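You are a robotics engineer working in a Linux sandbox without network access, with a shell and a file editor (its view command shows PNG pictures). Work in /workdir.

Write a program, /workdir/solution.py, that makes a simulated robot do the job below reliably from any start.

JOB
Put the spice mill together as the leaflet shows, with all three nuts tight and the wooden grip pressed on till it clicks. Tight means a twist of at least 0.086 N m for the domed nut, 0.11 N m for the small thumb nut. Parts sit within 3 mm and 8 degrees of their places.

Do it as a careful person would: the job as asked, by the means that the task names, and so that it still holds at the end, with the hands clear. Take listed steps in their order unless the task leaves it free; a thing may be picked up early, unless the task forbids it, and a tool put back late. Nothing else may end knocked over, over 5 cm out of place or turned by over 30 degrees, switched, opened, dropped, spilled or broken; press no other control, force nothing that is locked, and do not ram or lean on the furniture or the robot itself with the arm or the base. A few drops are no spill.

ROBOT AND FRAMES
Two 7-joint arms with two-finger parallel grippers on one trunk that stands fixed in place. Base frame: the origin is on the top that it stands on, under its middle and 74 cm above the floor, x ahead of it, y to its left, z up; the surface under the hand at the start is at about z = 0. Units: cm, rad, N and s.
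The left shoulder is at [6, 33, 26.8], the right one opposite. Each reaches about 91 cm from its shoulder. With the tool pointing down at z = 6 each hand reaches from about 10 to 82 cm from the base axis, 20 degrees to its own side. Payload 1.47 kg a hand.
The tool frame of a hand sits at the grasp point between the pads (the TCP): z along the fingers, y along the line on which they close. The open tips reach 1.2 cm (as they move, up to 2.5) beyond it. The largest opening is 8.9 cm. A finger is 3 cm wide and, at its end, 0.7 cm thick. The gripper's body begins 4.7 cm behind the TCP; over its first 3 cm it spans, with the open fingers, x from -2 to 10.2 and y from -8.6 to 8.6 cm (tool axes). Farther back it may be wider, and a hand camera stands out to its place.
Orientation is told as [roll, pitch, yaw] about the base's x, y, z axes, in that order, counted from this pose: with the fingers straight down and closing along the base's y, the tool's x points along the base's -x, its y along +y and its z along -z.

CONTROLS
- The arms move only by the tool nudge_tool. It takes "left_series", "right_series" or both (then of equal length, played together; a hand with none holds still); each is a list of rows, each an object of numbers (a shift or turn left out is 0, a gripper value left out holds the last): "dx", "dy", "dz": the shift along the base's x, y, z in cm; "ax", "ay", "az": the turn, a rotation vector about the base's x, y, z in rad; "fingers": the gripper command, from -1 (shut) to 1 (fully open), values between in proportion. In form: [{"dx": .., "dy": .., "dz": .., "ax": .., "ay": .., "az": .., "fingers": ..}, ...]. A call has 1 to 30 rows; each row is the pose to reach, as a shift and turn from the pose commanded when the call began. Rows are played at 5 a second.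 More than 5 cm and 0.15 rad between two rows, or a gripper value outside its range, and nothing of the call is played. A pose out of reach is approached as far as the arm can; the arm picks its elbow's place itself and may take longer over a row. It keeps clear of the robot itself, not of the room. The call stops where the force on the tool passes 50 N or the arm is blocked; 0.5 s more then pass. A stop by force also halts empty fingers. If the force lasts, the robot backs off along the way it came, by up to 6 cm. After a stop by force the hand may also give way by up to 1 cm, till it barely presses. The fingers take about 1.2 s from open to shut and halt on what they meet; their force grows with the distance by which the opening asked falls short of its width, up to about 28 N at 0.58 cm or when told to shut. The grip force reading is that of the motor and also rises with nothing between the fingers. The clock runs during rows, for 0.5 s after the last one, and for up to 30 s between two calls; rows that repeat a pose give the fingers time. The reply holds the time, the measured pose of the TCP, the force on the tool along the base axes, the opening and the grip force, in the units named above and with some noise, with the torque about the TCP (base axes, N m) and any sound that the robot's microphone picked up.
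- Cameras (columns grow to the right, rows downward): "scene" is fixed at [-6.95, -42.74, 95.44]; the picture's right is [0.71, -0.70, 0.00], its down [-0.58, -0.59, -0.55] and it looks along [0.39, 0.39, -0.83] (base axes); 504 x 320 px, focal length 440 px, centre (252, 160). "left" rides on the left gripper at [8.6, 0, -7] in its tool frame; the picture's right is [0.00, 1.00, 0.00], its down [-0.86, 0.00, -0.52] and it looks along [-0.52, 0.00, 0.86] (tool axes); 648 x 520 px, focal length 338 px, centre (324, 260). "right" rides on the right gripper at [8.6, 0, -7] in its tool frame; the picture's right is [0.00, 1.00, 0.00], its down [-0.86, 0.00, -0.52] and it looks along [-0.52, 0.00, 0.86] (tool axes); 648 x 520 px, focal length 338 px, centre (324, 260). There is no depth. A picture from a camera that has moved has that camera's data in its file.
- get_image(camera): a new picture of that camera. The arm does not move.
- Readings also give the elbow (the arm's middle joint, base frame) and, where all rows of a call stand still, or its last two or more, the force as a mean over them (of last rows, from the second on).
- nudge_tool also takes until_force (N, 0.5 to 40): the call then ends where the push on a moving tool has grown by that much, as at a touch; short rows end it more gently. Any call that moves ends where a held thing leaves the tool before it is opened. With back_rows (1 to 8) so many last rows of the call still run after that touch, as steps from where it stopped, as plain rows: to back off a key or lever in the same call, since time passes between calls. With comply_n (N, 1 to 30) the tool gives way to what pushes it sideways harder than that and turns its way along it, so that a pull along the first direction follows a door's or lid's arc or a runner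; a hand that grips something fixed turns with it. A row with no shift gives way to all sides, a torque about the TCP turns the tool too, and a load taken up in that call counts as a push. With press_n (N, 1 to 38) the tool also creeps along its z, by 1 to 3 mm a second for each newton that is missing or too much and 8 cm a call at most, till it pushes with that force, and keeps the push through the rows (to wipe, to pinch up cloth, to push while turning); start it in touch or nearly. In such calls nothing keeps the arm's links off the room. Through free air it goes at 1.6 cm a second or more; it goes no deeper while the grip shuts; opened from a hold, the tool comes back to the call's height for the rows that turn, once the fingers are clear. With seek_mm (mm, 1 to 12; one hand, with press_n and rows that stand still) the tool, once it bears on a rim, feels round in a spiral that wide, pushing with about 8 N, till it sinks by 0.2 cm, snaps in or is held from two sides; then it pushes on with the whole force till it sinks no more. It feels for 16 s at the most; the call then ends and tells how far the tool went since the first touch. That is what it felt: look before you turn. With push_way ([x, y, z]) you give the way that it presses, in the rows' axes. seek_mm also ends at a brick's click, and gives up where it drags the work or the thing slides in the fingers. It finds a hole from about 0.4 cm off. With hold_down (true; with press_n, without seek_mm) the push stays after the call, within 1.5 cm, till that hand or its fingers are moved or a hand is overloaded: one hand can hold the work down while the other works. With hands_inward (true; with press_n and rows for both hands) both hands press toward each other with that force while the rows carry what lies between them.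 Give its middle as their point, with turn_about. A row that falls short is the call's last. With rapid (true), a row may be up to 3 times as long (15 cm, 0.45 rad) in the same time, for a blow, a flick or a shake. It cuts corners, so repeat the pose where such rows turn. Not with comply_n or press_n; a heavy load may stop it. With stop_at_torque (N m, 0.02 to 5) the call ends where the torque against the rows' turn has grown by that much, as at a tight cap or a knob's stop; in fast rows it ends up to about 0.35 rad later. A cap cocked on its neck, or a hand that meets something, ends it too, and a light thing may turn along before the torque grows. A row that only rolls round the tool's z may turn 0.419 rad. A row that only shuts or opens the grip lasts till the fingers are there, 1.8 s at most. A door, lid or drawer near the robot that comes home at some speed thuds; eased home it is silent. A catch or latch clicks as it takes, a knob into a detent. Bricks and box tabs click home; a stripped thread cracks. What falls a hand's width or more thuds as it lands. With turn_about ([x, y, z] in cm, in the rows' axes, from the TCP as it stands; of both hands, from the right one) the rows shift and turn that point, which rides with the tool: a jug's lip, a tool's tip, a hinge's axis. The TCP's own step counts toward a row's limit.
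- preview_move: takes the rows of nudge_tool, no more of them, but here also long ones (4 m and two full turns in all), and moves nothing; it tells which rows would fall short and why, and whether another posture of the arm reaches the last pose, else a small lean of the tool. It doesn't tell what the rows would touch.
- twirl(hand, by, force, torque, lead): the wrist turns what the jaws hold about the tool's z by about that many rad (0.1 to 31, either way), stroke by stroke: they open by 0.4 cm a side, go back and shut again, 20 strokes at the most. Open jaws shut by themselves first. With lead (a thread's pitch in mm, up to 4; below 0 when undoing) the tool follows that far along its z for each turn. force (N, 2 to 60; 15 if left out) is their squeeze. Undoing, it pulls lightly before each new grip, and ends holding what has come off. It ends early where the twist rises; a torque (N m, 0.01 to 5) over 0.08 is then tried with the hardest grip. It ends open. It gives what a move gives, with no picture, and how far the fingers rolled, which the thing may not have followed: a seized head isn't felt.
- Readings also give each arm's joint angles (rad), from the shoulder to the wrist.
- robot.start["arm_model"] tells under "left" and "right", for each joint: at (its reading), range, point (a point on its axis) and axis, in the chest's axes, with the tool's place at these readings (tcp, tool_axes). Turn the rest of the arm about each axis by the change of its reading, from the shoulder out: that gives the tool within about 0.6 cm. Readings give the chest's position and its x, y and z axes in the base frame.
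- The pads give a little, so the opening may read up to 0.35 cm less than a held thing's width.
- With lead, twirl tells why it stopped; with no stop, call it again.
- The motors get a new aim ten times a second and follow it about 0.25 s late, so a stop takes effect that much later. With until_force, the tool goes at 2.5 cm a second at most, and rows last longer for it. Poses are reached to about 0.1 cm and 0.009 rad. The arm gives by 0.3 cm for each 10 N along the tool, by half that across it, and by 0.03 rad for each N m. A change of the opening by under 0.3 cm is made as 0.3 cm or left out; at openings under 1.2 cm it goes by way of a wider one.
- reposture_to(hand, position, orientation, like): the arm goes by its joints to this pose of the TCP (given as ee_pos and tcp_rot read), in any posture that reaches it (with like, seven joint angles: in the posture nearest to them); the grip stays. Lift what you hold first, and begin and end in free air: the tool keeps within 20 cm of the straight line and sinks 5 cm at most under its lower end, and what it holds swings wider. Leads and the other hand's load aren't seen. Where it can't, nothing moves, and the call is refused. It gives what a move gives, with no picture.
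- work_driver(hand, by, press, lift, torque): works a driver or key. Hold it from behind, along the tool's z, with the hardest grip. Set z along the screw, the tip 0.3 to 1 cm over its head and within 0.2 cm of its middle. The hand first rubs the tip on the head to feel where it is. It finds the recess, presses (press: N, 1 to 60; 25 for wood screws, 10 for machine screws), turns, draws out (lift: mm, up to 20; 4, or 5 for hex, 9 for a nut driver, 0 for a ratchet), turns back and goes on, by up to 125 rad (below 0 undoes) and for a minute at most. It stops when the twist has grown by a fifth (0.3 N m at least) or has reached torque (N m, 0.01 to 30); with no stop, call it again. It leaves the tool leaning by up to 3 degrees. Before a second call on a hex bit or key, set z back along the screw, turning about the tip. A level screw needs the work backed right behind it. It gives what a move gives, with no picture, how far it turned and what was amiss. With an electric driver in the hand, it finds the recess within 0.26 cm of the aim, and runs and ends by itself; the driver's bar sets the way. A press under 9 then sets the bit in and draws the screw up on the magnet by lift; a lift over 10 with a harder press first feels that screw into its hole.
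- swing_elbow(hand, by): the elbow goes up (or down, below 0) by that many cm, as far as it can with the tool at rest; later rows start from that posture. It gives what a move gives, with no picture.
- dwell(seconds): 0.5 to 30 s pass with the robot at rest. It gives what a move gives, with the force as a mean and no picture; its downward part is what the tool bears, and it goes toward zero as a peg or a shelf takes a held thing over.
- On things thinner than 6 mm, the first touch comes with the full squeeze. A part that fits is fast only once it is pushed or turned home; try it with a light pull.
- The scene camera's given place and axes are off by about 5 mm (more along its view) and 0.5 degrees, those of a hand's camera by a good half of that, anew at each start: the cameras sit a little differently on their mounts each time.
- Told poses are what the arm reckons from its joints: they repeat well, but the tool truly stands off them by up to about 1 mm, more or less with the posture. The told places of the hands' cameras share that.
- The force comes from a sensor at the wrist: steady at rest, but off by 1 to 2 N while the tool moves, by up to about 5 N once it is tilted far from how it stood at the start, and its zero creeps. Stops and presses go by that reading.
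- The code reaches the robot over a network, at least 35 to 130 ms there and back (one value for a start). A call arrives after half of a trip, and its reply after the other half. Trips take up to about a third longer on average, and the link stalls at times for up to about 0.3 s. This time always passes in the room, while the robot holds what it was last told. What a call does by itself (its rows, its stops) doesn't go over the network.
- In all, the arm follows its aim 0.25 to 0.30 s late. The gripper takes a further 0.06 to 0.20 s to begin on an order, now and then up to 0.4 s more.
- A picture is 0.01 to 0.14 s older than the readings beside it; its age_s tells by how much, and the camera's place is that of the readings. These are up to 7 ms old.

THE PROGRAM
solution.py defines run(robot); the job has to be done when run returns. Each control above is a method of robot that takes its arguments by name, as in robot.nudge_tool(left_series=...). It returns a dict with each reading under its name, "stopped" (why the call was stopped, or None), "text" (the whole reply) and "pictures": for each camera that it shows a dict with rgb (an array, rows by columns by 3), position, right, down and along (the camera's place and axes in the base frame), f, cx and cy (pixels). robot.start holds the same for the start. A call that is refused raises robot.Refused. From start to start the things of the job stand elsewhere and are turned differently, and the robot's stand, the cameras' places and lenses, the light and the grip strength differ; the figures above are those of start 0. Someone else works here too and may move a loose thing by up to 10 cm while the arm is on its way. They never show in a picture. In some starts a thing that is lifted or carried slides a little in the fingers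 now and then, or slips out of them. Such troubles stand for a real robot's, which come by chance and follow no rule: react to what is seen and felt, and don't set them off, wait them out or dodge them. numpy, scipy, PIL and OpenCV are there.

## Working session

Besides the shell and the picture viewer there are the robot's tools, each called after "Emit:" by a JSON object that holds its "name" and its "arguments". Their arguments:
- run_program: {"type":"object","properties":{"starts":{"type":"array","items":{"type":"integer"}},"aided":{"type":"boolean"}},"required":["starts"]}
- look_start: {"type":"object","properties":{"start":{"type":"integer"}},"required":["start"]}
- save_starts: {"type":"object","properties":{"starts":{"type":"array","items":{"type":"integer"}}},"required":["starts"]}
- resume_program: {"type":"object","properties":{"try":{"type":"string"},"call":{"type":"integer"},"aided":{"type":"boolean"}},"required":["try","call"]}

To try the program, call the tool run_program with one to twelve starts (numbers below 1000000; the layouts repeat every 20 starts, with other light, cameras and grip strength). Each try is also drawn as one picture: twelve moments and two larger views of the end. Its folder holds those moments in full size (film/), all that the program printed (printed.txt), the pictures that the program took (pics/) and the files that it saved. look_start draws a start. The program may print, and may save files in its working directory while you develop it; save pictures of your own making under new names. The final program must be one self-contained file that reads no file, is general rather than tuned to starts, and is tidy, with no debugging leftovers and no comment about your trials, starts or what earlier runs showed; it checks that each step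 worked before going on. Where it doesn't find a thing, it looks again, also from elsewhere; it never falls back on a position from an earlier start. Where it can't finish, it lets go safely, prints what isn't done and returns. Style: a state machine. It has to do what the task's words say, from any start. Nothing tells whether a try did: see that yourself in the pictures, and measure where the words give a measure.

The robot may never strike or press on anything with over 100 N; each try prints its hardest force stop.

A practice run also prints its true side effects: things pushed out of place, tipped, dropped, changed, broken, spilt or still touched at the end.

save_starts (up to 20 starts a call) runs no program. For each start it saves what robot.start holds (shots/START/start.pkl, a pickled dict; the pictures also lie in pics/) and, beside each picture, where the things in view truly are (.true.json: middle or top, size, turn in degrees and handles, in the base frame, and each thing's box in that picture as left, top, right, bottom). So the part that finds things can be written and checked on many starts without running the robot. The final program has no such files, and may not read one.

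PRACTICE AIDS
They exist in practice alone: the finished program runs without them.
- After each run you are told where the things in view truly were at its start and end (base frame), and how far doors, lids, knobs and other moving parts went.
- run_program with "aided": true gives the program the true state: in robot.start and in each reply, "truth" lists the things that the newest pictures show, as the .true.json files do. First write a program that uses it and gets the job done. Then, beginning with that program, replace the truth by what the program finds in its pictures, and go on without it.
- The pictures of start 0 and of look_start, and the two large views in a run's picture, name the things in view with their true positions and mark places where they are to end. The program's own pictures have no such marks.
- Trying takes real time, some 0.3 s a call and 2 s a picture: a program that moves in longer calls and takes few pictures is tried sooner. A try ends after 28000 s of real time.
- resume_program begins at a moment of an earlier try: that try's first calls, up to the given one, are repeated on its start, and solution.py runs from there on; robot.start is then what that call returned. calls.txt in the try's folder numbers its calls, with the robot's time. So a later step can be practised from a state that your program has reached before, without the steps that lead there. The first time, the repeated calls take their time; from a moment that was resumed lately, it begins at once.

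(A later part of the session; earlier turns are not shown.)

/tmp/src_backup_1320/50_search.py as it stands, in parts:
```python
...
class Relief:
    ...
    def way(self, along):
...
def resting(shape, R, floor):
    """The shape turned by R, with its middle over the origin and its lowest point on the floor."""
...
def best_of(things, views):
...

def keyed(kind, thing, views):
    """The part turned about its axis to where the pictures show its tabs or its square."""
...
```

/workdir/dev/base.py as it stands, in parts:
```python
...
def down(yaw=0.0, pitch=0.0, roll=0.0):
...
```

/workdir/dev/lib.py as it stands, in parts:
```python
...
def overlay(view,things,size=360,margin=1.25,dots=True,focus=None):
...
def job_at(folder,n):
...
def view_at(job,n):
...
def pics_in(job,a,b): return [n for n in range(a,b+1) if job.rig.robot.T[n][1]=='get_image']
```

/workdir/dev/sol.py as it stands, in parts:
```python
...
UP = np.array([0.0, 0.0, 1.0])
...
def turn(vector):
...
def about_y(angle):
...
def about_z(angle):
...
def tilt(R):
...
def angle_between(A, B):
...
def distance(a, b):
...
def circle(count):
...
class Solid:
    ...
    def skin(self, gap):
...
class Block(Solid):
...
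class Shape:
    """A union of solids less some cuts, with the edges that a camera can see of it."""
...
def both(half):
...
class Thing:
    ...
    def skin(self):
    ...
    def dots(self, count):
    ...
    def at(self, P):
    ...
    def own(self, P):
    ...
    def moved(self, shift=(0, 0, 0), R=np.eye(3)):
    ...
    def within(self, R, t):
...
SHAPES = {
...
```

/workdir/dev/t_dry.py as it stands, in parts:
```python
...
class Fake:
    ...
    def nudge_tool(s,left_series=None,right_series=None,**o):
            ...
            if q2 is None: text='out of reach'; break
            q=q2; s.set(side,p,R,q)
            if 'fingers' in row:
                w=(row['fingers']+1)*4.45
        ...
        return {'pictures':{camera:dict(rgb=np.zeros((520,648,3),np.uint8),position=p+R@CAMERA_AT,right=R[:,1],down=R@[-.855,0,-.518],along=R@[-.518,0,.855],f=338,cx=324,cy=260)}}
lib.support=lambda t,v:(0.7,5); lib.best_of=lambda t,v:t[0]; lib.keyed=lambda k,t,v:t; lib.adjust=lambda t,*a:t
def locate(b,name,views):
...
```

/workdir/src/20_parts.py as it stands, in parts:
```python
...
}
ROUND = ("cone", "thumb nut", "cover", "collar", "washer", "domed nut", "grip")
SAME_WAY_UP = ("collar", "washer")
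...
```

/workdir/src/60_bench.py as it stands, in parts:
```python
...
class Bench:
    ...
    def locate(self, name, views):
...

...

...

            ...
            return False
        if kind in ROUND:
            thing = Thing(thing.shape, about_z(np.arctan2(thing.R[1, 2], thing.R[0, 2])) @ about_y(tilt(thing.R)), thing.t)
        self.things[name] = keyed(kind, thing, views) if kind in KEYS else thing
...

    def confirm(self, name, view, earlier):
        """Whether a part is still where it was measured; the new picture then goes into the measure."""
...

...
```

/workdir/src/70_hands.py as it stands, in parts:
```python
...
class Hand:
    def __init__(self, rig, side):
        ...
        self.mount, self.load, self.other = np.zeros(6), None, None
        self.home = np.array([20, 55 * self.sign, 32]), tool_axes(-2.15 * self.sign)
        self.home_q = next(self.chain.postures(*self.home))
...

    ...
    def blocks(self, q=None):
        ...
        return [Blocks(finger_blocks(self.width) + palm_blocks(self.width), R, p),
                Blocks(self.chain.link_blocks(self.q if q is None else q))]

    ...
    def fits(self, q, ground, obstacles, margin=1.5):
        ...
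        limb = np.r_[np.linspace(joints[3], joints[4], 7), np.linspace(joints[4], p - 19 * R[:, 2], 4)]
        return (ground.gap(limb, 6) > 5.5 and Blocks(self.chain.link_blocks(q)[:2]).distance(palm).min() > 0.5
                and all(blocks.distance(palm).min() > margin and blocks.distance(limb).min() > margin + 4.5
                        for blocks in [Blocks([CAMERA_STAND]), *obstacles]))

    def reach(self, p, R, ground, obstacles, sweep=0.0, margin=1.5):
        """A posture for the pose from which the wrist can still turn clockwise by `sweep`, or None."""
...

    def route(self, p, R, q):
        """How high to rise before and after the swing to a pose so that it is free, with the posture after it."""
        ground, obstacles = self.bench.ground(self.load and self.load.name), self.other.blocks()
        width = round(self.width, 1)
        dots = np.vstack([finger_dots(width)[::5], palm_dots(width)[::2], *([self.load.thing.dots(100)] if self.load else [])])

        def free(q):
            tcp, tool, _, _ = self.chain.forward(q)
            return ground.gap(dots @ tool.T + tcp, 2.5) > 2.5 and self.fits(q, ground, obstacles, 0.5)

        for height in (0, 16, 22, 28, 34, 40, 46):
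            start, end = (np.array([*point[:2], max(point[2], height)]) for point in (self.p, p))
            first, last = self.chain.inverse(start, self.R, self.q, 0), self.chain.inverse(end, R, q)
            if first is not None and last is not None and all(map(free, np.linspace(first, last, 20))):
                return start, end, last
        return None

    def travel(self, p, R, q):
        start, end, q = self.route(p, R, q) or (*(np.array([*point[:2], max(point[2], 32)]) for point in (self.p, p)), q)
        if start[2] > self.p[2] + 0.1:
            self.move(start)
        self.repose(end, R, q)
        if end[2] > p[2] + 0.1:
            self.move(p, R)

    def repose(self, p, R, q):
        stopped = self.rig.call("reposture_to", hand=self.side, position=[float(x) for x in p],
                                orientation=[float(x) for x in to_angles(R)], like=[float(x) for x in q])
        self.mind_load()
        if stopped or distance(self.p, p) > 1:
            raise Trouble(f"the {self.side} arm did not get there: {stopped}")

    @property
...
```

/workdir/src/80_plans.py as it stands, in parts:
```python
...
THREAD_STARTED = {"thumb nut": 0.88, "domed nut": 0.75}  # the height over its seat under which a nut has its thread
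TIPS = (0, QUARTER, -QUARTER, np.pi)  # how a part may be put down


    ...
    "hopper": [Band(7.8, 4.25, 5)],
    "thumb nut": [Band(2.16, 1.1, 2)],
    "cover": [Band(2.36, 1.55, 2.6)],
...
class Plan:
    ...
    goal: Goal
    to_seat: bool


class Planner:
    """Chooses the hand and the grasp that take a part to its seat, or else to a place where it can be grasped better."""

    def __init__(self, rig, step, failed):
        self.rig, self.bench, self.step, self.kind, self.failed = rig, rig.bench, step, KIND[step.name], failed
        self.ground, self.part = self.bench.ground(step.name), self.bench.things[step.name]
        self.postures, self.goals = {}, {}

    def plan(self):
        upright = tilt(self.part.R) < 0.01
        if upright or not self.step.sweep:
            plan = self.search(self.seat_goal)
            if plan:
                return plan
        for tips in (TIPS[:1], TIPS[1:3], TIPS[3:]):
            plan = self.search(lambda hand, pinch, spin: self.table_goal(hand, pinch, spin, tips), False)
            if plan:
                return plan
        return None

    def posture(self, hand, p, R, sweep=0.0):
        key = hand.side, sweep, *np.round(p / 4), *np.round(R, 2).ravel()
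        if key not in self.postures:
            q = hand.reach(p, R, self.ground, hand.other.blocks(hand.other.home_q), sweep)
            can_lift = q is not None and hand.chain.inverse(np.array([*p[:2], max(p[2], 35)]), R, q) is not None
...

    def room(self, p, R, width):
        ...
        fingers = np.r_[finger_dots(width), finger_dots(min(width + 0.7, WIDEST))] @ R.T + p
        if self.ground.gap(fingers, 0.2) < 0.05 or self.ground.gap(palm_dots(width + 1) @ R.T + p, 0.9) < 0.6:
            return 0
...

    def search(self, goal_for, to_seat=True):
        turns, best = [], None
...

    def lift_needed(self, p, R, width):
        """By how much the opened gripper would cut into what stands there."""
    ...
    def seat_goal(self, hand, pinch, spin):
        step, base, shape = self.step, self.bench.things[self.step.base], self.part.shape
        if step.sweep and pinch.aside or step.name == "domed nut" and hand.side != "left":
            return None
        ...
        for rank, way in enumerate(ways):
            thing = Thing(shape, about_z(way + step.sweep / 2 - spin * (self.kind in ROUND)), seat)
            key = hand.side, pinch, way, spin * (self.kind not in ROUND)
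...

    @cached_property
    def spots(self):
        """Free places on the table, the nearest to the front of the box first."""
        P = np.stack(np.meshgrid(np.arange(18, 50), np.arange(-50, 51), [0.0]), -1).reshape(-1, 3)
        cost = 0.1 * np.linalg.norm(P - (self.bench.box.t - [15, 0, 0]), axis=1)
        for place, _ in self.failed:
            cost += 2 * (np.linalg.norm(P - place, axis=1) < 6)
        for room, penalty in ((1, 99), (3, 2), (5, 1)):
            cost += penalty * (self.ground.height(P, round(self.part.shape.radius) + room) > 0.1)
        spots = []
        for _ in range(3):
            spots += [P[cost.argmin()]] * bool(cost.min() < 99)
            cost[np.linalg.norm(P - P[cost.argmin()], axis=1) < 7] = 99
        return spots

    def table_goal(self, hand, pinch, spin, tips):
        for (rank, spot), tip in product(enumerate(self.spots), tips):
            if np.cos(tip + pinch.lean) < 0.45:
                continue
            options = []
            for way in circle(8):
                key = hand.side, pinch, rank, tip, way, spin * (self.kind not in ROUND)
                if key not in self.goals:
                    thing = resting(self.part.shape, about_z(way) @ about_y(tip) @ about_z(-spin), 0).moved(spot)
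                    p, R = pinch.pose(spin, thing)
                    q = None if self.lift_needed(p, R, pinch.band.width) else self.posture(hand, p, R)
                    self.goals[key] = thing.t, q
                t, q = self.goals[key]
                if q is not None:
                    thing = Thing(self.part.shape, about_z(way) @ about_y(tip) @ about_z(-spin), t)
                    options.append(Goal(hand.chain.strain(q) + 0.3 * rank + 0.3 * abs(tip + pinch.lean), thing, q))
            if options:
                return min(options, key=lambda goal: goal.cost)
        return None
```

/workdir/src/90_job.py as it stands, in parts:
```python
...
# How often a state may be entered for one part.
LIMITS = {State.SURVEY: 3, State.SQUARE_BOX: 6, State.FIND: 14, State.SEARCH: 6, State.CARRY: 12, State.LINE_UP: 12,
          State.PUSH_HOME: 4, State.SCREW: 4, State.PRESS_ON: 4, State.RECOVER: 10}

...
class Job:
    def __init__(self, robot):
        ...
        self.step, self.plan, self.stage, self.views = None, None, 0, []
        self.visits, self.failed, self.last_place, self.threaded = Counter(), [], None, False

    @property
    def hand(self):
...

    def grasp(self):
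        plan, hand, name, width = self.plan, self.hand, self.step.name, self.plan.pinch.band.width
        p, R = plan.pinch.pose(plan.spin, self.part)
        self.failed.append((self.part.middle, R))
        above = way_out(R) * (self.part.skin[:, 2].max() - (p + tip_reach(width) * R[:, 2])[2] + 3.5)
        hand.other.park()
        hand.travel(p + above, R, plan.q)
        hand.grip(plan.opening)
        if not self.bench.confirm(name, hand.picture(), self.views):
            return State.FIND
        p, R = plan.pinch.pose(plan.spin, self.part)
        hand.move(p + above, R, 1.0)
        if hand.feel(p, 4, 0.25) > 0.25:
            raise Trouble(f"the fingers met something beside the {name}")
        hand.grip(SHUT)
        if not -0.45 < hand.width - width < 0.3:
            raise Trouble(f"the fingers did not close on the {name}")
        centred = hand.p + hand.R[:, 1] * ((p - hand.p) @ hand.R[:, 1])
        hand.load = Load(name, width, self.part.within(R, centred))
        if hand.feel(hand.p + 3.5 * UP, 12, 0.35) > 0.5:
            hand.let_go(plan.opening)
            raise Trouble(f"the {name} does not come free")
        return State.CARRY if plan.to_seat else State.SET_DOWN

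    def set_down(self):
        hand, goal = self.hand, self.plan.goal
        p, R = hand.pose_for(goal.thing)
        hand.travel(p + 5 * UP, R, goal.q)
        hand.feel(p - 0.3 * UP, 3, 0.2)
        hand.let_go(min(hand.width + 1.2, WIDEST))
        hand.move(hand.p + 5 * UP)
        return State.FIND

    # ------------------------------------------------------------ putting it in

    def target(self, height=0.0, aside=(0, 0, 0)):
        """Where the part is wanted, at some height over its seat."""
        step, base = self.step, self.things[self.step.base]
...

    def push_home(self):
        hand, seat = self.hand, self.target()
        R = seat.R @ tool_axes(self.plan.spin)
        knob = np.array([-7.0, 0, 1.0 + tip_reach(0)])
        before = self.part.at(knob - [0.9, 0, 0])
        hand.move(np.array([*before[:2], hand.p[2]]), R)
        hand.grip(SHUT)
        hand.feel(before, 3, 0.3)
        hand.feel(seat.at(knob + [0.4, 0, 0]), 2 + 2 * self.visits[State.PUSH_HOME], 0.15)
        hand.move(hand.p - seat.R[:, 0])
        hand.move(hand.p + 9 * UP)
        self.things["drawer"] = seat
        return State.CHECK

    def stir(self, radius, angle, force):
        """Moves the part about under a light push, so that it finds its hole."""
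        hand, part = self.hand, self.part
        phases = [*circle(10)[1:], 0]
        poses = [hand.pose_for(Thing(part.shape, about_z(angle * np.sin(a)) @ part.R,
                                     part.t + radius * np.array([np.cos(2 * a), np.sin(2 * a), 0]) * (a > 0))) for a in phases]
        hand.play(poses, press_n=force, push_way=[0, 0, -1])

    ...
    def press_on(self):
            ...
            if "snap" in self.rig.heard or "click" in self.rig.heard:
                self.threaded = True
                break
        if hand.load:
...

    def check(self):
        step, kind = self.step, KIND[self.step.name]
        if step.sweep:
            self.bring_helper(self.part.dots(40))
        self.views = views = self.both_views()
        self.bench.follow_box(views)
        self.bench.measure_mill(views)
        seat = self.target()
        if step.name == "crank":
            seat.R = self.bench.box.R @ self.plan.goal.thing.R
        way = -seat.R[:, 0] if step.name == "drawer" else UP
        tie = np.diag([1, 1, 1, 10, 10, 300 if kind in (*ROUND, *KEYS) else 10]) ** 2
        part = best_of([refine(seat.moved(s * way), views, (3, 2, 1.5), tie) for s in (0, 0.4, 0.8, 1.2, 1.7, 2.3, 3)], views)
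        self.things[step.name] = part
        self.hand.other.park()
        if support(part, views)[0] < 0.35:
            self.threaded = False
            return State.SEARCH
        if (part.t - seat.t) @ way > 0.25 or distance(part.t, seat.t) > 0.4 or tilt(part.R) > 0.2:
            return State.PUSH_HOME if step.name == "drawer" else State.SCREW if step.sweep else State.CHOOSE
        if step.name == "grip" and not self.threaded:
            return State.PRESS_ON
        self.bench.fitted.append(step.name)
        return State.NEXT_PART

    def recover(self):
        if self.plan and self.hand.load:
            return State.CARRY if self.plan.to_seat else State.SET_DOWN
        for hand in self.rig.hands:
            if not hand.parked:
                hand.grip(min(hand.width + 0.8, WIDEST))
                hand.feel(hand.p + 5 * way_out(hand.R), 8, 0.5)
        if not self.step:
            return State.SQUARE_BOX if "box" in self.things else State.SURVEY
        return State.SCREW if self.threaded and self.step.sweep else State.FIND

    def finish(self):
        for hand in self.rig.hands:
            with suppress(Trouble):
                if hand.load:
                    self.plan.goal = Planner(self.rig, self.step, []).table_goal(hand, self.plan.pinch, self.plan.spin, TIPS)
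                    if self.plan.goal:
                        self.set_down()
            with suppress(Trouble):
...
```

```bash
cd /workdir && export OMP_NUM_THREADS=1 OPENBLAS_NUM_THREADS=1; cat > /tmp/a.py <<'EOF'
import sys; sys.path.insert(0,'/workdir/dev')
from t_close import *
KN=Shape([SHAPES['drawer'].solids[1]],gap=0.15)
def show(B,th,vs,tag):
    B.things['drawer']=th
    k=Thing(KN,th.R,th.t); P=k.dots(150); 
    ys=[]
    for v in vs:
        c=v.colours(P[~k.hides(P,v.eye)],KN)
        if len(c)>10: t=tint(c,B.woods[v.side]); ys.append((len(c),*np.median(t,0).round(2)))
    s=support(k,vs); B.things.pop('drawer')
    print('  ',tag,'merit',round(B.merit('drawer',th,vs,B.ground()),2),np.round(support(th,vs),2),'knob',np.round(s,2),np.array(ys)[:,[0,3]].ravel() if ys else '')
job=job_at('024_start7',51); vs=[view_at(job,n) for n in pics_in(job,52,57)]; B=job.bench
th=refine(Thing(SHAPES['drawer'],about_z(-.785),[17.92,3.1,0]),vs,tie=LEVEL); f=refine(th.moved(1.8*th.R[:,0],about_z(np.pi)),vs,tie=LEVEL)
show(B,th,vs,'true'); show(B,f,vs,'flip')
cv2.imwrite('m1.png',np.hstack([overlay(v,th,400,1.5) for v in vs]))
for s in (0,1,7,12,15,19):
    job,V,tr=close(s); B=job.bench; vs=V['drawer'][:2]; th=Thing(SHAPES['drawer'],*pickle.load(open(f'/tmp/bench{s}.pkl','rb'))[0]['drawer']); print(s)
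    show(B,th,vs,'true'); show(B,refine(th.moved(1.8*th.R[:,0],about_z(np.pi)),vs,tie=LEVEL),vs,'flip')
EOF
python /tmp/a.py; for f in 2 9 0; do awk '/^\[.*PUSH_HOME/{f=1} /^\[.*CHECK/{f=0} f' runs/024_start$f/log.txt | grep -E 'until_force=(4|6|8|10)' | cut -c1-150; done
```

```text
   true merit 0.58 [ 0.63 16.95] knob [0.46 0.44] [15.    0.45 26.    0.5 ]
   flip merit 0.77 [ 0.64 18.17] knob [ 0.13 -1.06] [56.    0.05 60.    0.03]
0
   true merit 0.86 [ 0.65 17.98] knob [0.44 0.5 ] [15.    0.28 34.    0.5 ]
   flip merit 0.79 [ 0.62 16.49] knob [ 0.11 -1.02] [57.   -0.29 32.   -0.33]
1
   true merit 0.93 [ 0.69 19.55] knob [0.51 0.54] [15.    0.55 26.    0.6 ]
   flip merit 0.86 [ 0.64 18.1 ] knob [ 0.13 -1.1 ] [57.   -0.28 60.   -0.31]
7
   true merit 0.99 [ 0.7  20.76] knob [0.58 1.51] [54.    0.7  31.    0.63]
   flip merit 0.84 [ 0.65 17.63] knob [ 0.08 -0.86] [15.   -0.32 35.   -0.33]
12
   true merit 0.9 [ 0.7  18.85] knob [0.53 0.67] [16.    0.39 28.    0.48]
   flip merit 0.8 [ 0.64 16.7 ] knob [ 0.09 -1.19] [55.   -0.3  37.   -0.32]
15
   true merit 0.97 [ 0.7  20.33] knob [0.55 0.65] [15.    0.53 26.    0.67]
   flip merit 0.88 [ 0.64 18.44] knob [ 0.12 -1.17] [57.  -0.3 60.  -0.3]
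19
   true merit 0.93 [ 0.72 19.58] knob [0.48 0.52] [16.    0.51 29.    0.53]
   flip merit 0.81 [ 0.65 17.01] knob [ 0.11 -1.12] [55.   -0.28 38.   -0.31]
    62 l 30 until_force=4 p 25.89,10.53,4.66 r -0.01,0.00,3.09 w 0.00 F -0.3,0.0,0.5 Tz 0.000
    63 l 3 until_force=4 p 25.98,10.49,4.65 r -0.01,0.00,3.09 w 0.00 F -0.7,-0.1,0.2 Tz -0.010 STOP stopped in row 3 (left hand): the force on the too
    73 l 13 until_force=6 p 26.00,10.50,4.64 r -0.00,0.00,3.08 w 0.00 F -0.1,-0.1,0.1 Tz 0.000 STOP stopped in row 13 (left hand): the force on the to
    81 l 18 until_force=8 p 26.04,10.54,4.60 r -0.00,0.00,3.08 w 0.00 F -2.0,-0.8,0.7 Tz 0.000
    89 l 18 until_force=10 p 26.03,10.48,4.64 r -0.00,-0.00,3.08 w 0.00 F -2.9,-1.0,0.3 Tz -0.010
    63 r 30 until_force=4 p 27.29,-5.57,4.61 r 0.00,-0.00,0.06 w 0.00 F -0.1,-0.1,-0.2 Tz 0.000
    64 r 4 until_force=4 p 27.53,-5.52,4.59 r 0.00,-0.00,0.06 w 0.00 F -0.8,-0.1,0.0 Tz 0.010 STOP stopped in row 4 (right hand): the force on the too
    74 r 12 until_force=6 p 27.56,-5.52,4.61 r -0.00,0.00,0.07 w 0.00 F -0.3,0.0,-0.1 Tz 0.000 STOP stopped in row 12 (right hand): the force on the t
    83 r 30 until_force=4 p 29.11,3.01,4.65 r 0.01,-0.00,0.06 w 0.00 F -0.2,0.0,0.0 Tz 0.010
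    84 r 6 until_force=4 p 29.49,3.17,4.71 r 0.01,0.00,0.06 w 0.00 F -0.6,-0.1,0.1 Tz 0.010 STOP stopped in row 6 (right hand): the force on the tool 
    94 r 14 until_force=6 p 29.50,3.28,4.63 r -0.01,0.00,0.06 w 0.00 F -0.8,-0.3,0.5 Tz 0.000 STOP stopped in row 14 (right hand): the force on the to
    102 r 9 until_force=8 p 29.51,3.38,4.45 r -0.00,0.01,0.04 w 0.00 F -4.7,0.6,0.0 Tz 0.010
```

View /workdir/m1.png

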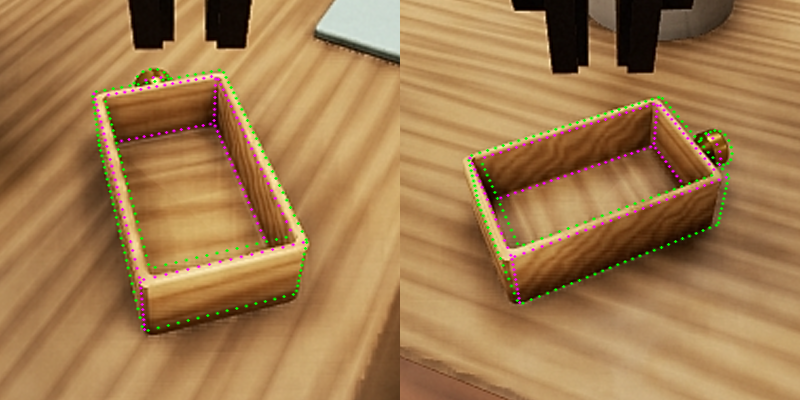

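```bash
cd /workdir && export OMP_NUM_THREADS=1 OPENBLAS_NUM_THREADS=1; grep -A3 'left the tool' runs/021_start6/log.txt | cut -c1-200 | head -3; grep -B4 'left the tool' runs/021_start6/log.txt | cut -c1-120;  grep -B8 "robot's body" runs/024_start0/log.txt | cut -c1-140 | head -10; python - <<'EOF'
def sub(p,pairs):
    s=open(p).read()
    for a,b in pairs:
        assert a in s,(p,a); s=s.replace(a,b)
    open(p,'w').write(s)
def between(p,a,b,new):
    s=open(p).read(); i=s.index(a); j=s.index(b,i) if b else len(s); open(p,'w').write(s[:i]+new+s[j:])
open('dev/ed.py','w').write('''def sub(p,pairs):
    p='/workdir/src/'+p; s=open(p).read()
    for a,b in pairs:
        assert a in s,(p,a); s=s.replace(a,b)
    open(p,'w').write(s)
def between(p,a,b,new):
    p='/workdir/src/'+p; s=open(p).read(); i=s.index(a); j=s.index(b,i) if b else len(s); open(p,'w').write(s[:i]+new+s[j:])
''')
sub('src/20_parts.py',[('ROUND = (','KNOB = Shape(SHAPES["drawer"].solids[1:], gap=0.15)\nROUND = (')])
sub('src/50_search.py',[('def keyed(kind','''def knob_forward(drawer, views):
    """The drawer with its knob at the end where the pictures show one."""
    ways = drawer, drawer.moved(1.8 * drawer.R[:, 0], turn(np.pi * drawer.R[:, 2]))
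    return max(ways, key=lambda way: support(Thing(KNOB, way.R, way.t), views, way.shape)[1])


def keyed(kind''')])
EOF
grep -n "thing.shape" src/30_vision.py src/50_search.py | head -20
```

```text
    43 l 6  p 22.97,30.60,16.02 r 0.00,-0.19,3.13 w 0.00 F -0.2,0.1,0.3 Tz 0.000 STOP stopped in row 6 (left hand): the held thing left the tool; 
  => TROUBLE the drawer slipped out cpu 0.0 drawer at [25.48 30.58 14.09] tilt 0 yaw -0 | err [-0.12  0.08 11.69] tilt 0 yaw 0
[43 97s] RECOVER drawer
    41 l 2  p 23.01,30.61,4.34 r 0.00,-0.20,3.13 w 5.61 F -0.1,0.1,0.5 Tz 0.000
    42 l 11 until_force=12 p 23.02,30.59,7.88 r 0.00,-0.20,3.13 w 5.61 F 0.0,0.0,-0.7 Tz 0.000
  => CARRY cpu 0.1 drawer at [25.52 30.57  5.94] tilt 0 yaw -0 | err [-0.08  0.07  3.54] tilt 0 yaw 0
[42 96s] CARRY drawer
    43 l 6  p 22.97,30.60,16.02 r 0.00,-0.19,3.13 w 0.00 F -0.2,0.1,0.3 Tz 0.000 STOP stopped in row 6 (left hand): the 
--
    260 l 2  p 23.16,30.39,28.91 r 0.00,0.12,-2.10 w 1.16 F 0.1,-0.7,-1.3 Tz 0.020
    261 l reposture_to  p 23.98,47.73,28.86 r 0.00,0.12,-2.44 w 1.16 F 0.2,-0.4,-1.2 Tz 0.020
    262 pic left
    263 l 2  p 23.99,47.69,28.87 r 0.00,0.12,-2.44 w 1.16 F 0.2,-0.5,-1.1 Tz 0.020
    264 l reposture_to  p 39.86,24.62,31.56 r 0.01,0.14,1.51 w 0.48 F -0.9,-7.4,-2.0 Tz -0.020 STOP stopped (left hand):
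  => TROUBLE the left arm did not get there: stopped (left hand): the held thing left the tool; the commanded pose is no
    348 r 15 until_force=4 p 16.99,-32.84,6.84 r 0.04,-0.63,2.24 w 3.92 F 3.4,-0.7,1.4 Tz 0.000
  => TROUBLE the right arm fell short cpu 0.1 left thumb nut at [ 16.57 -32.62   1.14] tilt 3 yaw -5 | err [ 1.37 10.58 -0.66] tilt 67 yaw 2
[348 699s] RECOVER left thumb nut
    349 r 2  p 17.07,-32.82,6.81 r 0.04,-0.62,2.24 w 4.76 F 4.2,0.4,-1.0 Tz -0.030
    350 r 11 until_force=8 p 17.13,-32.78,6.97 r 0.04,-0.62,2.24 w 4.81 F 2.7,-0.4,1.2 Tz -0.050 STOP stopped in row 3 (right hand): the arm
  => FIND cpu 0.0 left thumb nut at [ 16.57 -32.62   1.14] tilt 3 yaw -5 | err [ 1.37 10.58 -0.66] tilt 67 yaw 28
[350 701s] FIND left thumb nut
    351 r 6  p 17.18,-32.79,7.03 r 0.04,-0.62,2.24 w 4.81 F 3.0,-0.6,1.5 Tz 0.010 STOP stopped in row 2 (right hand): the arm was blocked (h
  => TROUBLE the right hand was stopped: stopped in row 2 (right hand): the arm was blocked (hand on the robot's body); the commanded pose i
src/30_vision.py:49:    for screen in [*body, *(thing for thing in things.values() if thing.shape is not shape)]:
src/30_vision.py:63:    P, along, out, length, contour = thing.shape.edges(eye)
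src/30_vision.py:65:    keep = (seen > 0.25) & view.sees(thing.at(P + 0.05 * out), thing.shape)
src/50_search.py:49:        P, along, _, length, contour = thing.shape.edges(thing.own(thing.middle + 300 * UP))
src/50_search.py:136:    worth = [view.sees(P, thing.shape).mean() / distance(view.eye, thing.middle) for view in views]
src/50_search.py:151:    seen = [tint(view.colours(P[~thing.hides(P, view.eye)], thing.shape), woods[view.side]) for view in views]
src/50_search.py:175:    return Thing(thing.shape, seen.R, thing.t)
```

```bash
cd /workdir && export OMP_NUM_THREADS=1 OPENBLAS_NUM_THREADS=1; cat > /tmp/e.py <<'EOF'
import sys; sys.path.insert(0,'/workdir/dev')
from ed import *
between('50_search.py','def knob_forward','def keyed(kind','')
sub('60_bench.py',[('''        if kind in ROUND:
            thing = Thing(thing.shape, about_z(np.arctan2''','''        if kind == "drawer":
            thing = max(thing, thing.moved(1.8 * thing.R[:, 0], turn(np.pi * thing.R[:, 2])), key=lambda way: self.knob(way, views))
        if kind in ROUND:
            thing = Thing(thing.shape, about_z(np.arctan2'''),
('''    def confirm(self''','''    def knob(self, drawer, views):
        """How well the pictures show a knob where the drawer has it in this pose."""
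        self.things["drawer"] = drawer
        return support(Thing(KNOB, drawer.R, drawer.t), views)[1]

    def confirm(self''')])

sub('70_hands.py',[('''                Blocks(self.chain.link_blocks(self.q if q is None else q))]''',
'''                Blocks(self.chain.link_blocks(self.q if q is None else q) + [self.shoulder])]'''),
('''        self.home = np''','''        self.shoulder = Block(both(9.5), both(9.5), (17, 36), at=self.chain.points[0] * [1, 1, 0])
        self.home = np'''),
('''.distance(palm).min() > 0.5
''','''.distance(palm).min() > 1.5
''')])
between('70_hands.py','    def route(self','    def repose(','''    def route(self, p, R, q):
        """How high to rise before and after the swing to a pose so that it is free, with the posture after it."""
        ground, obstacles = self.bench.ground(self.load and self.load.name), self.other.blocks()
        width, berth = round(self.width, 1), 2.5 if distance(p, self.p) < 25 else 5
        dots = np.vstack([finger_dots(width)[::5], palm_dots(width)[::2], *([self.load.thing.dots(100)] if self.load else [])])

        def free(q):
            tcp, tool, _, _ = self.chain.forward(q)
            radius = berth if min(distance(tcp[:2], p[:2]), distance(tcp[:2], self.p[:2])) > 8 else 2.5
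            return ground.gap(dots @ tool.T + tcp, radius) > 2.5 and self.fits(q, ground, obstacles, 0.5)

        for height in (0, 16, 22, 28, 34, 40, 46):
            start, end = (np.array([*point[:2], max(point[2], height)]) for point in (self.p, p))
            first, last = self.chain.inverse(start, self.R, self.q, 0), self.chain.inverse(end, R, q)
            if first is not None and last is not None:
                if all(map(free, np.linspace(first, last, 8 + int(distance(start, end) / 4 + 4 * np.abs(last - first).max())))):
                    return start, end, last
        return None

    def travel(self, p, R, q):
        """Swings to a pose by the joints, in legs that are short enough for the arm to take them as planned."""
        start, end, q = self.route(p, R, q) or (*(np.array([*point[:2], max(point[2], 34)]) for point in (self.p, p)), q)
        if start[2] > self.p[2] + 0.1:
            self.move(start)
        bow = distance(self.chain.forward((self.q + q) / 2)[0], (self.p + end) / 2)
        for posture in np.linspace(self.q, q, 2 + int(np.sqrt(bow / 12)))[1:-1]:
            self.repose(*self.chain.forward(posture)[:2], posture)
        self.repose(end, R, q)
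        if end[2] > p[2] + 0.1:
            self.move(p, R)

''')

sub('80_plans.py',[('"thumb nut": [Band(2.16, 1.1, 2)],','"thumb nut": [Band(2.16, 1.1, 2), Band(1.2, 0, 0.95, cost=0.3)],'),
('''    to_seat: bool
''','''    to_seat: bool
    troubles: int = 0
'''),
('''        if step.sweep and pinch.aside or step.name''','''        if step.sweep and (pinch.aside or pinch.band.cost) or step.name''')])
between('80_plans.py','class Planner:','    def posture(self','''class Planner:
    """Chooses the hand and the grasp that take a part to its seat, or else to a place from where it can be taken there."""

    def __init__(self, rig, step, failed):
        self.rig, self.bench, self.step, self.kind, self.failed = rig, rig.bench, step, KIND[step.name], failed
        self.ground, self.shape = self.bench.ground(step.name), SHAPES[self.kind]
        self.postures, self.goals, self.prospects = {}, {}, {}

    def plan(self):
        part = self.bench.things[self.step.name]
        return (self.search(part) or self.search(part, UPRIGHT) or self.search(part, LYING)
                or self.search(part, UPSIDE_DOWN) or self.search(part, ANYHOW))

    def leads_on(self, thing):
        """Whether the part could be taken on from this place on the table."""
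        key = *np.round(thing.middle), *np.round(thing.R[:, 2] if self.kind in ROUND else thing.R.ravel(), 1)
        if key not in self.prospects:
            if tilt(thing.R) > 2:
                self.prospects[key] = self.search(thing, LYING, True)
            else:
                self.prospects[key] = self.search(thing, (), True) or tilt(thing.R) > 1 and self.search(thing, UPRIGHT, True)
        return bool(self.prospects[key])

''')
between('80_plans.py','    def search(self','    def lift_needed','''    def search(self, part, tips=(), any_will_do=False):
        """The best plan that takes the part to its seat, or with tips to the table, where it is put down in one of these ways."""
        if self.step.sweep and not tips and tilt(part.R) > 0.01:
            return None
        turns, best = [], None
        for band in BANDS[self.kind]:
            for spin, lean in product(band.sides, np.arange(-16, 17) * np.pi / 16):
                R = part.R @ tool_axes(spin, lean)
                wanted = any(np.cos(tip + lean) > 0.45 for tip in tips) if tips else abs(lean) <= self.step.lean
                if wanted and R[2, 2] < -0.45 and abs(R[2, 1]) < 0.7:
                    retried = sum(distance(p, part.middle) < 3 and angle_between(R, old) < 0.35 for p, old, _ in self.failed)
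                    turns.append((1.5 * (1 + R[2, 2]) + 0.8 * abs(R[2, 1]) + 0.15 * abs(lean) + retried, band, spin, lean))
        for turn_cost, band, spin, lean in sorted(turns, key=lambda entry: entry[0]):
            for pinch in pinches(band, lean):
                cost = turn_cost + pinch.cost
                if best and (any_will_do or cost > best.cost - 0.1):
                    break
                if not suits(self.kind, pinch, 0 if self.kind in ROUND else spin):
                    continue
                p, R = pinch.pose(spin, part)
                room = self.room(p, R, band.width)
                for hand in self.rig.hands if room else ():
                    q = self.posture(hand, p, R)
                    if q is None:
                        continue
                    total = cost + {0.2: 1.0, 0.5: 0.3, 0.9: 0}[room] + hand.strain(p, q) + 0.3 * sum(old is hand for *_, old in self.failed)
                    if not best or total < best.cost:
                        goal = self.table_goal(hand, pinch, spin, tips) if tips else self.seat_goal(hand, pinch, spin)
                        if goal and (not best or total + goal.cost < best.cost):
                            opening = min(band.width + 0.7 + 1.5 * (room - 0.2), WIDEST)
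                            best = Plan(total + goal.cost, hand, pinch, spin, opening, q, goal, not tips)
        return best

''')
sub('80_plans.py',[('TIPS = (0, QUARTER, -QUARTER, np.pi)  # how a part may be put down\n','''
# How a part may be tipped when it is put down.
UPRIGHT, LYING, UPSIDE_DOWN = (0,), (QUARTER, -QUARTER), (np.pi,)
ANYHOW = UPRIGHT + LYING + UPSIDE_DOWN
'''),
('step, base, shape = self.step, self.bench.things[self.step.base], self.part.shape','step, base = self.step, self.bench.things[self.step.base]'),
('thing = Thing(shape, about_z(way + step.sweep','thing = Thing(self.shape, about_z(way + step.sweep'),
('''        if self.ground.gap(fingers, 0.2) < 0.05 or''','''        if fingers[:, 2].min() < 0.05 or self.ground.gap(fingers, 0.2) < 0.05 or''')])
between('80_plans.py','    @cached_property\n    def spots',None,'''    @cached_property
    def spots(self):
        """Free places on the table or on a board, the most roomy and central first."""
        P = np.stack(np.meshgrid(np.arange(17, 48), np.arange(-45, 46), [0.0]), -1).reshape(-1, 3)
        radius = round(self.shape.radius) + 1
        for board in self.bench.boards:
            P[(np.abs(board.own(P)[:, :2]) < board.shape.hi[:2] - radius).all(1), 2] = BOARD_TOP
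        cost = 0.05 * np.linalg.norm(P - [26, 0, 0], axis=1) + 99 * (self.ground.height(P, radius) > P[:, 2] + 0.1)
        for room, height in ((2, 0.1), (4, 1), (8, 5)):
            cost += self.ground.height(P, radius + room) > P[:, 2] + height
        for place, *_ in self.failed:
            cost += 2 * (np.linalg.norm(P - place, axis=1) < 6)
        spots = []
        for _ in range(5):
            spots += [P[cost.argmin()]] * bool(cost.min() < 99)
            cost[np.linalg.norm(P - P[cost.argmin()], axis=1) < 8] = 99
        return spots

    def table_goal(self, hand, pinch, spin, tips):
        for (rank, spot), tip in product(enumerate(self.spots), tips):
            if np.cos(tip + pinch.lean) < 0.45:
                continue
            options, most = [], 0.05 if self.kind == "thumb nut" and tip == 0 else 0.7
            for way in circle(8):
                key = hand.side, pinch, rank, tip, way, spin * (self.kind not in ROUND)
                if key not in self.goals:
                    thing = resting(self.shape, about_z(way) @ about_y(tip) @ about_z(-spin), 0).moved(spot)
                    p, R = pinch.pose(spin, thing)
                    drop = self.lift_needed(p, R, pinch.band.width)
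                    q = self.posture(hand, p, R) if drop <= most else None
                    self.goals[key] = None if q is None else (hand.strain(p, q) + 1.2 * drop, thing.t, q, drop)
                if self.goals[key]:
                    cost, t, q, drop = self.goals[key]
                    thing = Thing(self.shape, about_z(way) @ about_y(tip) @ about_z(-spin), t)
                    options.append(Goal(cost + 0.2 * rank + 0.3 * abs(tip + pinch.lean), thing, q, drop))
            for goal in sorted(options, key=lambda goal: goal.cost):
                if tips is ANYHOW or self.leads_on(goal.thing):
                    return goal
        return None


''')
sub('70_hands.py',[('''    def reach(self''','''    def strain(self, p, q):
        """How awkward a posture is, with the hand at p."""
        return self.chain.strain(q) + 0.05 * max(-self.sign * p[1] - 5, 0)

    def reach(self''')])

between('90_job.py','    def grasp(self):','    # ------------------------------------------------------------ putting it in','''    def grasp(self):
        plan, hand, name, width = self.plan, self.hand, self.step.name, self.plan.pinch.band.width
        p, R = plan.pinch.pose(plan.spin, self.part)
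        self.failed.append((self.part.middle, R, hand))
        above = way_out(R) * (self.part.skin[:, 2].max() - (p + tip_reach(width) * R[:, 2])[2] + 3.5)
        hand.other.park()
        hand.travel(p + above, R, plan.q)
        hand.grip(plan.opening)
        if not self.bench.confirm(name, hand.picture(), self.views):
            return State.FIND
        p, R = plan.pinch.pose(plan.spin, self.part)
        hand.move(p + above, R, 1.0)
        if hand.feel(p, 4, 0.25) > 0.25:
            raise Trouble(f"the fingers met something beside the {name}")
        hand.grip(SHUT)
        if not -0.45 < hand.width - width < 0.3:
            raise Trouble(f"the fingers did not close on the {name}")
        centred = hand.p + hand.R[:, 1] * ((p - hand.p) @ hand.R[:, 1])
        hand.load = Load(name, width, self.part.within(R, centred))
        if hand.feel(hand.p + 3.5 * UP, 12, 0.35) > 0.5:
            hand.feel(p, 2, 0.2)
            hand.let_go(plan.opening)
            raise Trouble(f"the {name} did not come up")
        return State.CARRY if plan.to_seat else State.SET_DOWN

    def set_down(self):
        hand, goal = self.hand, self.plan.goal
        p, R = hand.pose_for(goal.thing)
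        hand.other.park()
        hand.travel(p + 5 * UP, R, goal.q)
        hand.feel(p + UP * (goal.drop - 0.25), 2.5, 0.2)
        hand.let_go(min(hand.width + 1.2, WIDEST))
        hand.move(hand.p + 5 * UP)
        self.things[self.step.name] = goal.thing
        return State.FIND

''')
between('90_job.py','    def push_home(self):','    def stir(self','''    def push_home(self):
        """Pushes the drawer in by its knob; where the fingers come to a stop tells whether it is home."""
        hand, seat = self.hand, self.target()
        knob = np.array([-7.0, 0, 1.0 + tip_reach(0)])
        before = self.part.at(knob - [0.9, 0, 0])
        hand.move(np.array([*before[:2], hand.p[2]]), seat.R @ tool_axes(self.plan.spin))
        hand.grip(SHUT)
        hand.feel(before, 3, 0.3)
        hand.feel(seat.at(knob + [0.7, 0, 0]), 2 + 2 * self.visits[State.PUSH_HOME], 0.15)
        stop = hand.p
        hand.move(hand.p - seat.R[:, 0])
        hand.move(hand.p + 11 * UP)
        self.bench.follow_box(self.both_views())
        seat = self.target()
        short = knob[0] - seat.own(stop)[0]
        self.things["drawer"] = seat.moved(-max(short, 0) * seat.R[:, 0])
        if short < -0.45:
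            return State.SEARCH
        return State.PUSH_HOME if short > 0.22 else self.done()

''')
between('90_job.py','    def check(self):','    def finish(self):','''    def check(self):
        step, kind = self.step, KIND[self.step.name]
        if step.sweep:
            self.bring_helper(self.part.dots(40))
        self.views = views = self.both_views()
        self.bench.follow_box(views)
        self.bench.measure_mill(views)
        seat = self.target()
        if step.name == "crank":
            seat.R = self.bench.box.R @ self.plan.goal.thing.R
        tie = SWINGING if step.name == "crank" else STANDING
        seated = refine(seat, views, (3, 2, 1.5), tie)
        raised = best_of([refine(seat.moved(s * UP), views, (3, 2, 1.5), tie) for s in (0.5, 0.9, 1.3, 1.8, 2.4, 3)], views)
        self.hand.other.park()
        if raised.t[2] > seat.t[2] + 0.45 and support(raised, views)[0] > max(support(seated, views)[0] + 0.08, 0.45):
            self.things[step.name] = raised
            return State.SCREW if step.sweep else State.CHOOSE
        if support(seated, views)[0] < 0.35:
            self.threaded = False
            return State.SEARCH
        self.things[step.name] = seated if kind in ("spindle", "crank") else seat
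        return State.PRESS_ON if step.name == "grip" and not self.clicked else self.done()

    def done(self):
        self.bench.fitted.append(self.step.name)
        return State.NEXT_PART

    def put_aside(self):
        """Plans to put the held part down anywhere."""
        goal = Planner(self.rig, self.step, []).table_goal(self.hand, self.plan.pinch, self.plan.spin, ANYHOW)
        if goal:
            self.plan.goal, self.plan.to_seat = goal, False

    def recover(self):
        if self.plan and self.hand.load:
            self.plan.troubles += 1
            if self.plan.troubles > 2:
                self.put_aside()
            return State.CARRY if self.plan.to_seat else State.SET_DOWN
        for hand in self.rig.hands:
            if not hand.parked:
                hand.grip(min(hand.width + 0.8, WIDEST))
                hand.feel(hand.p + 5 * way_out(hand.R), 8, 0.5)
        if not self.step:
            return State.SQUARE_BOX if "box" in self.things else State.SURVEY
        return State.SCREW if self.threaded else State.FIND

''')
sub('90_job.py',[('''                    self.plan.goal = Planner(self.rig, self.step, []).table_goal(hand, self.plan.pinch, self.plan.spin, TIPS)
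                    if self.plan.goal:
                        self.set_down()''','''                    self.put_aside()
                    if not self.plan.to_seat:
                        self.set_down()'''),
('''                self.threaded = True
                break''','''                self.clicked = True
                break'''),
('''        self.visits, self.failed, self.last_place, self.threaded = Counter(), [], None, False

    @property''','''        self.visits, self.failed, self.last_place = Counter(), [], None
        self.threaded = self.clicked = False

    @property'''),
('''        self.visits, self.failed, self.last_place, self.threaded = Counter(), [], None, False
''','''        self.visits, self.failed, self.last_place, self.threaded = Counter(), [], None, False
'''),
('State.FIND: 14, State.SEARCH: 6,','State.FIND: 24, State.SEARCH: 10,'),('State.RECOVER: 10}','State.RECOVER: 16}')])
EOF
python /tmp/e.py && sed -i "s/lib.support=lambda/lib.refine=lambda t,*a,**k:t; lib.support=lambda/" dev/t_dry.py && python - <<'EOF'
s=open('/workdir/dev/t_dry.py').read()
s=s.replace("            q=q2; s.set(side,p,R,q)\n","            if s.state=='PUSH_HOME' and s.job.target().own(p)[0]>-6.95 and p[2]<6: break\n            q=q2; s.set(side,p,R,q)\n")
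open('/workdir/dev/t_dry.py','w').write(s)
EOF
time bash dev/dry_all.sh 0 3 5 14 
```

```text
--- 0
The spice mill is put together.
drawe:l 0.8 l-0.2; spind:l 0.0 l0.0; cone:l 1.9 l-0.6 d0.6; ring:l 0.7 l-0.6; hoppe:l 1.0 l0.0; left :l 2.8 l0.0; right:r 2.8 l0.0; cover:r 0.4 l-0.2; colla:r 0.8 l-0.2; crank:r 0.1 l0.0; washe:r 1.3 l-0.4 o0.7; domed:r>DOWN 1.0 l0.4 d0.0; domed:l 0.1 l0.0; grip:r 3.0 l-1.0
424 128 {'FIND': 3, 'CHOOSE': 21, 'CARRY': 6, 'CHECK': 2}
--- 3
The spice mill is put together.
drawe:l 1.2 l-0.2; spind:l 0.0 l0.0; cone:l 2.3 l0.6 d0.9; ring:l 0.9 l-0.6; hoppe:l 0.7 l0.0; left :r 1.0 l0.0; right:r>DOWN 1.0 l-0.6; right:l 0.2 l0.0; cover:r 0.2 l0.2; colla:r 0.7 l0.2; crank:r 0.3 l0.0; washe:l 1.0 l0.0 o0.7; domed:r>DOWN 2.6 l-0.8 d0.4; domed:l 0.3 l0.0; grip:r 1.6 l1.0
432 130 {'FIND': 3, 'CHOOSE': 40, 'CARRY': 6}
--- 5
The spice mill is put together.
drawe:l 0.8 l-0.2; spind:l 0.0 l0.0; cone:l 1.8 l-0.4 d1.1; ring:l 1.0 l-0.6; hoppe:l 1.1 l0.0; left :r>DOWN 1.1 l-0.6; left :r 0.4 l0.0; right:r>DOWN 1.3 l-1.8; right:r>DOWN 5.7 l-0.6; right:l 0.1 l0.0; cover:r 0.2 l-0.2; colla:r 0.5 l0.0; crank:r 1.5 l0.0; washe:r 1.3 l-0.4 o0.7; domed:l 0.5 l0.0; grip:r 1.4 l-1.0
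454 135 {'FIND': 6, 'CHOOSE': 41, 'CARRY': 5}
--- 14
The spice mill is put together.
drawe:l 0.8 l-0.2; spind:l 0.0 l0.0; cone:l 2.1 l-0.6 d0.6; ring:l 0.8 l-0.6; hoppe:l 1.0 l0.0; left :r>DOWN 4.2 l-2.2 d0.4; left :l>DOWN 3.0 l-0.6; left :r 0.4 l0.0; right:r>DOWN 1.2 l-0.6; right:l 0.1 l0.0; cover:r 0.2 l-0.2; colla:r 1.0 l-0.6; crank:r 0.2 l0.0; washe:r 1.3 l-0.4 o0.7; domed:l 0.8 l0.0; grip:r 3.2 l-1.0
455 134 {'FIND': 5, 'CHOOSE': 48, 'CARRY': 7, 'CHECK': 1}
real	1m55.834s
user	3m22.467s
sys	0m0.673s
```

```bash
cd /workdir; wc -l src/*.py; ls dev; cat dev/dry_all.sh
```

```text
   270 src/10_shapes.py
    71 src/20_parts.py
   166 src/30_vision.py
   155 src/40_body.py
   171 src/50_search.py
   228 src/60_bench.py
   224 src/70_hands.py
   286 src/80_plans.py
   526 src/90_job.py
   140 src/debug.py
    17 src/gather.py
  2254 total
ba0.py
ba1.py
base.py
build.py
cover.py
cover2.py
data.py
dims.py
dry_all.sh
ed.py
exp.py
kin.py
layouts.py
lg.sh
lib.py
mont.py
par.sh
run_a.py
run_b.py
run_c.py
run_d.py
run_e.py
run_lib.py
see.py
shape.py
sol.py
t_bench.py
t_body.py
t_body2.py
t_cal.py
t_close.py
t_col.py
t_cone.py
t_d7.py
t_dims.py
t_dry.py
t_find.py
t_find2.py
t_label.py
t_lay.py
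t_loc.py
t_miss.py
t_mount.py
t_mount2.py
t_mount3.py
t_noise.py
t_prof.py
t_rail.py
t_rep.py
t_round.py
t_slip.py
t_stat.py
t_survey.py
t_tips.py
t_x.py
export OMP_NUM_THREADS=1 OPENBLAS_NUM_THREADS=1
cd /workdir
echo "$@" | tr ' ' '\n' | xargs -P2 -I{} sh -c 'timeout 200 python dev/t_dry.py {} > /tmp/dry{}.txt 2>&1'
for s in "$@"; do tail -4 /tmp/dry$s.txt; done
```

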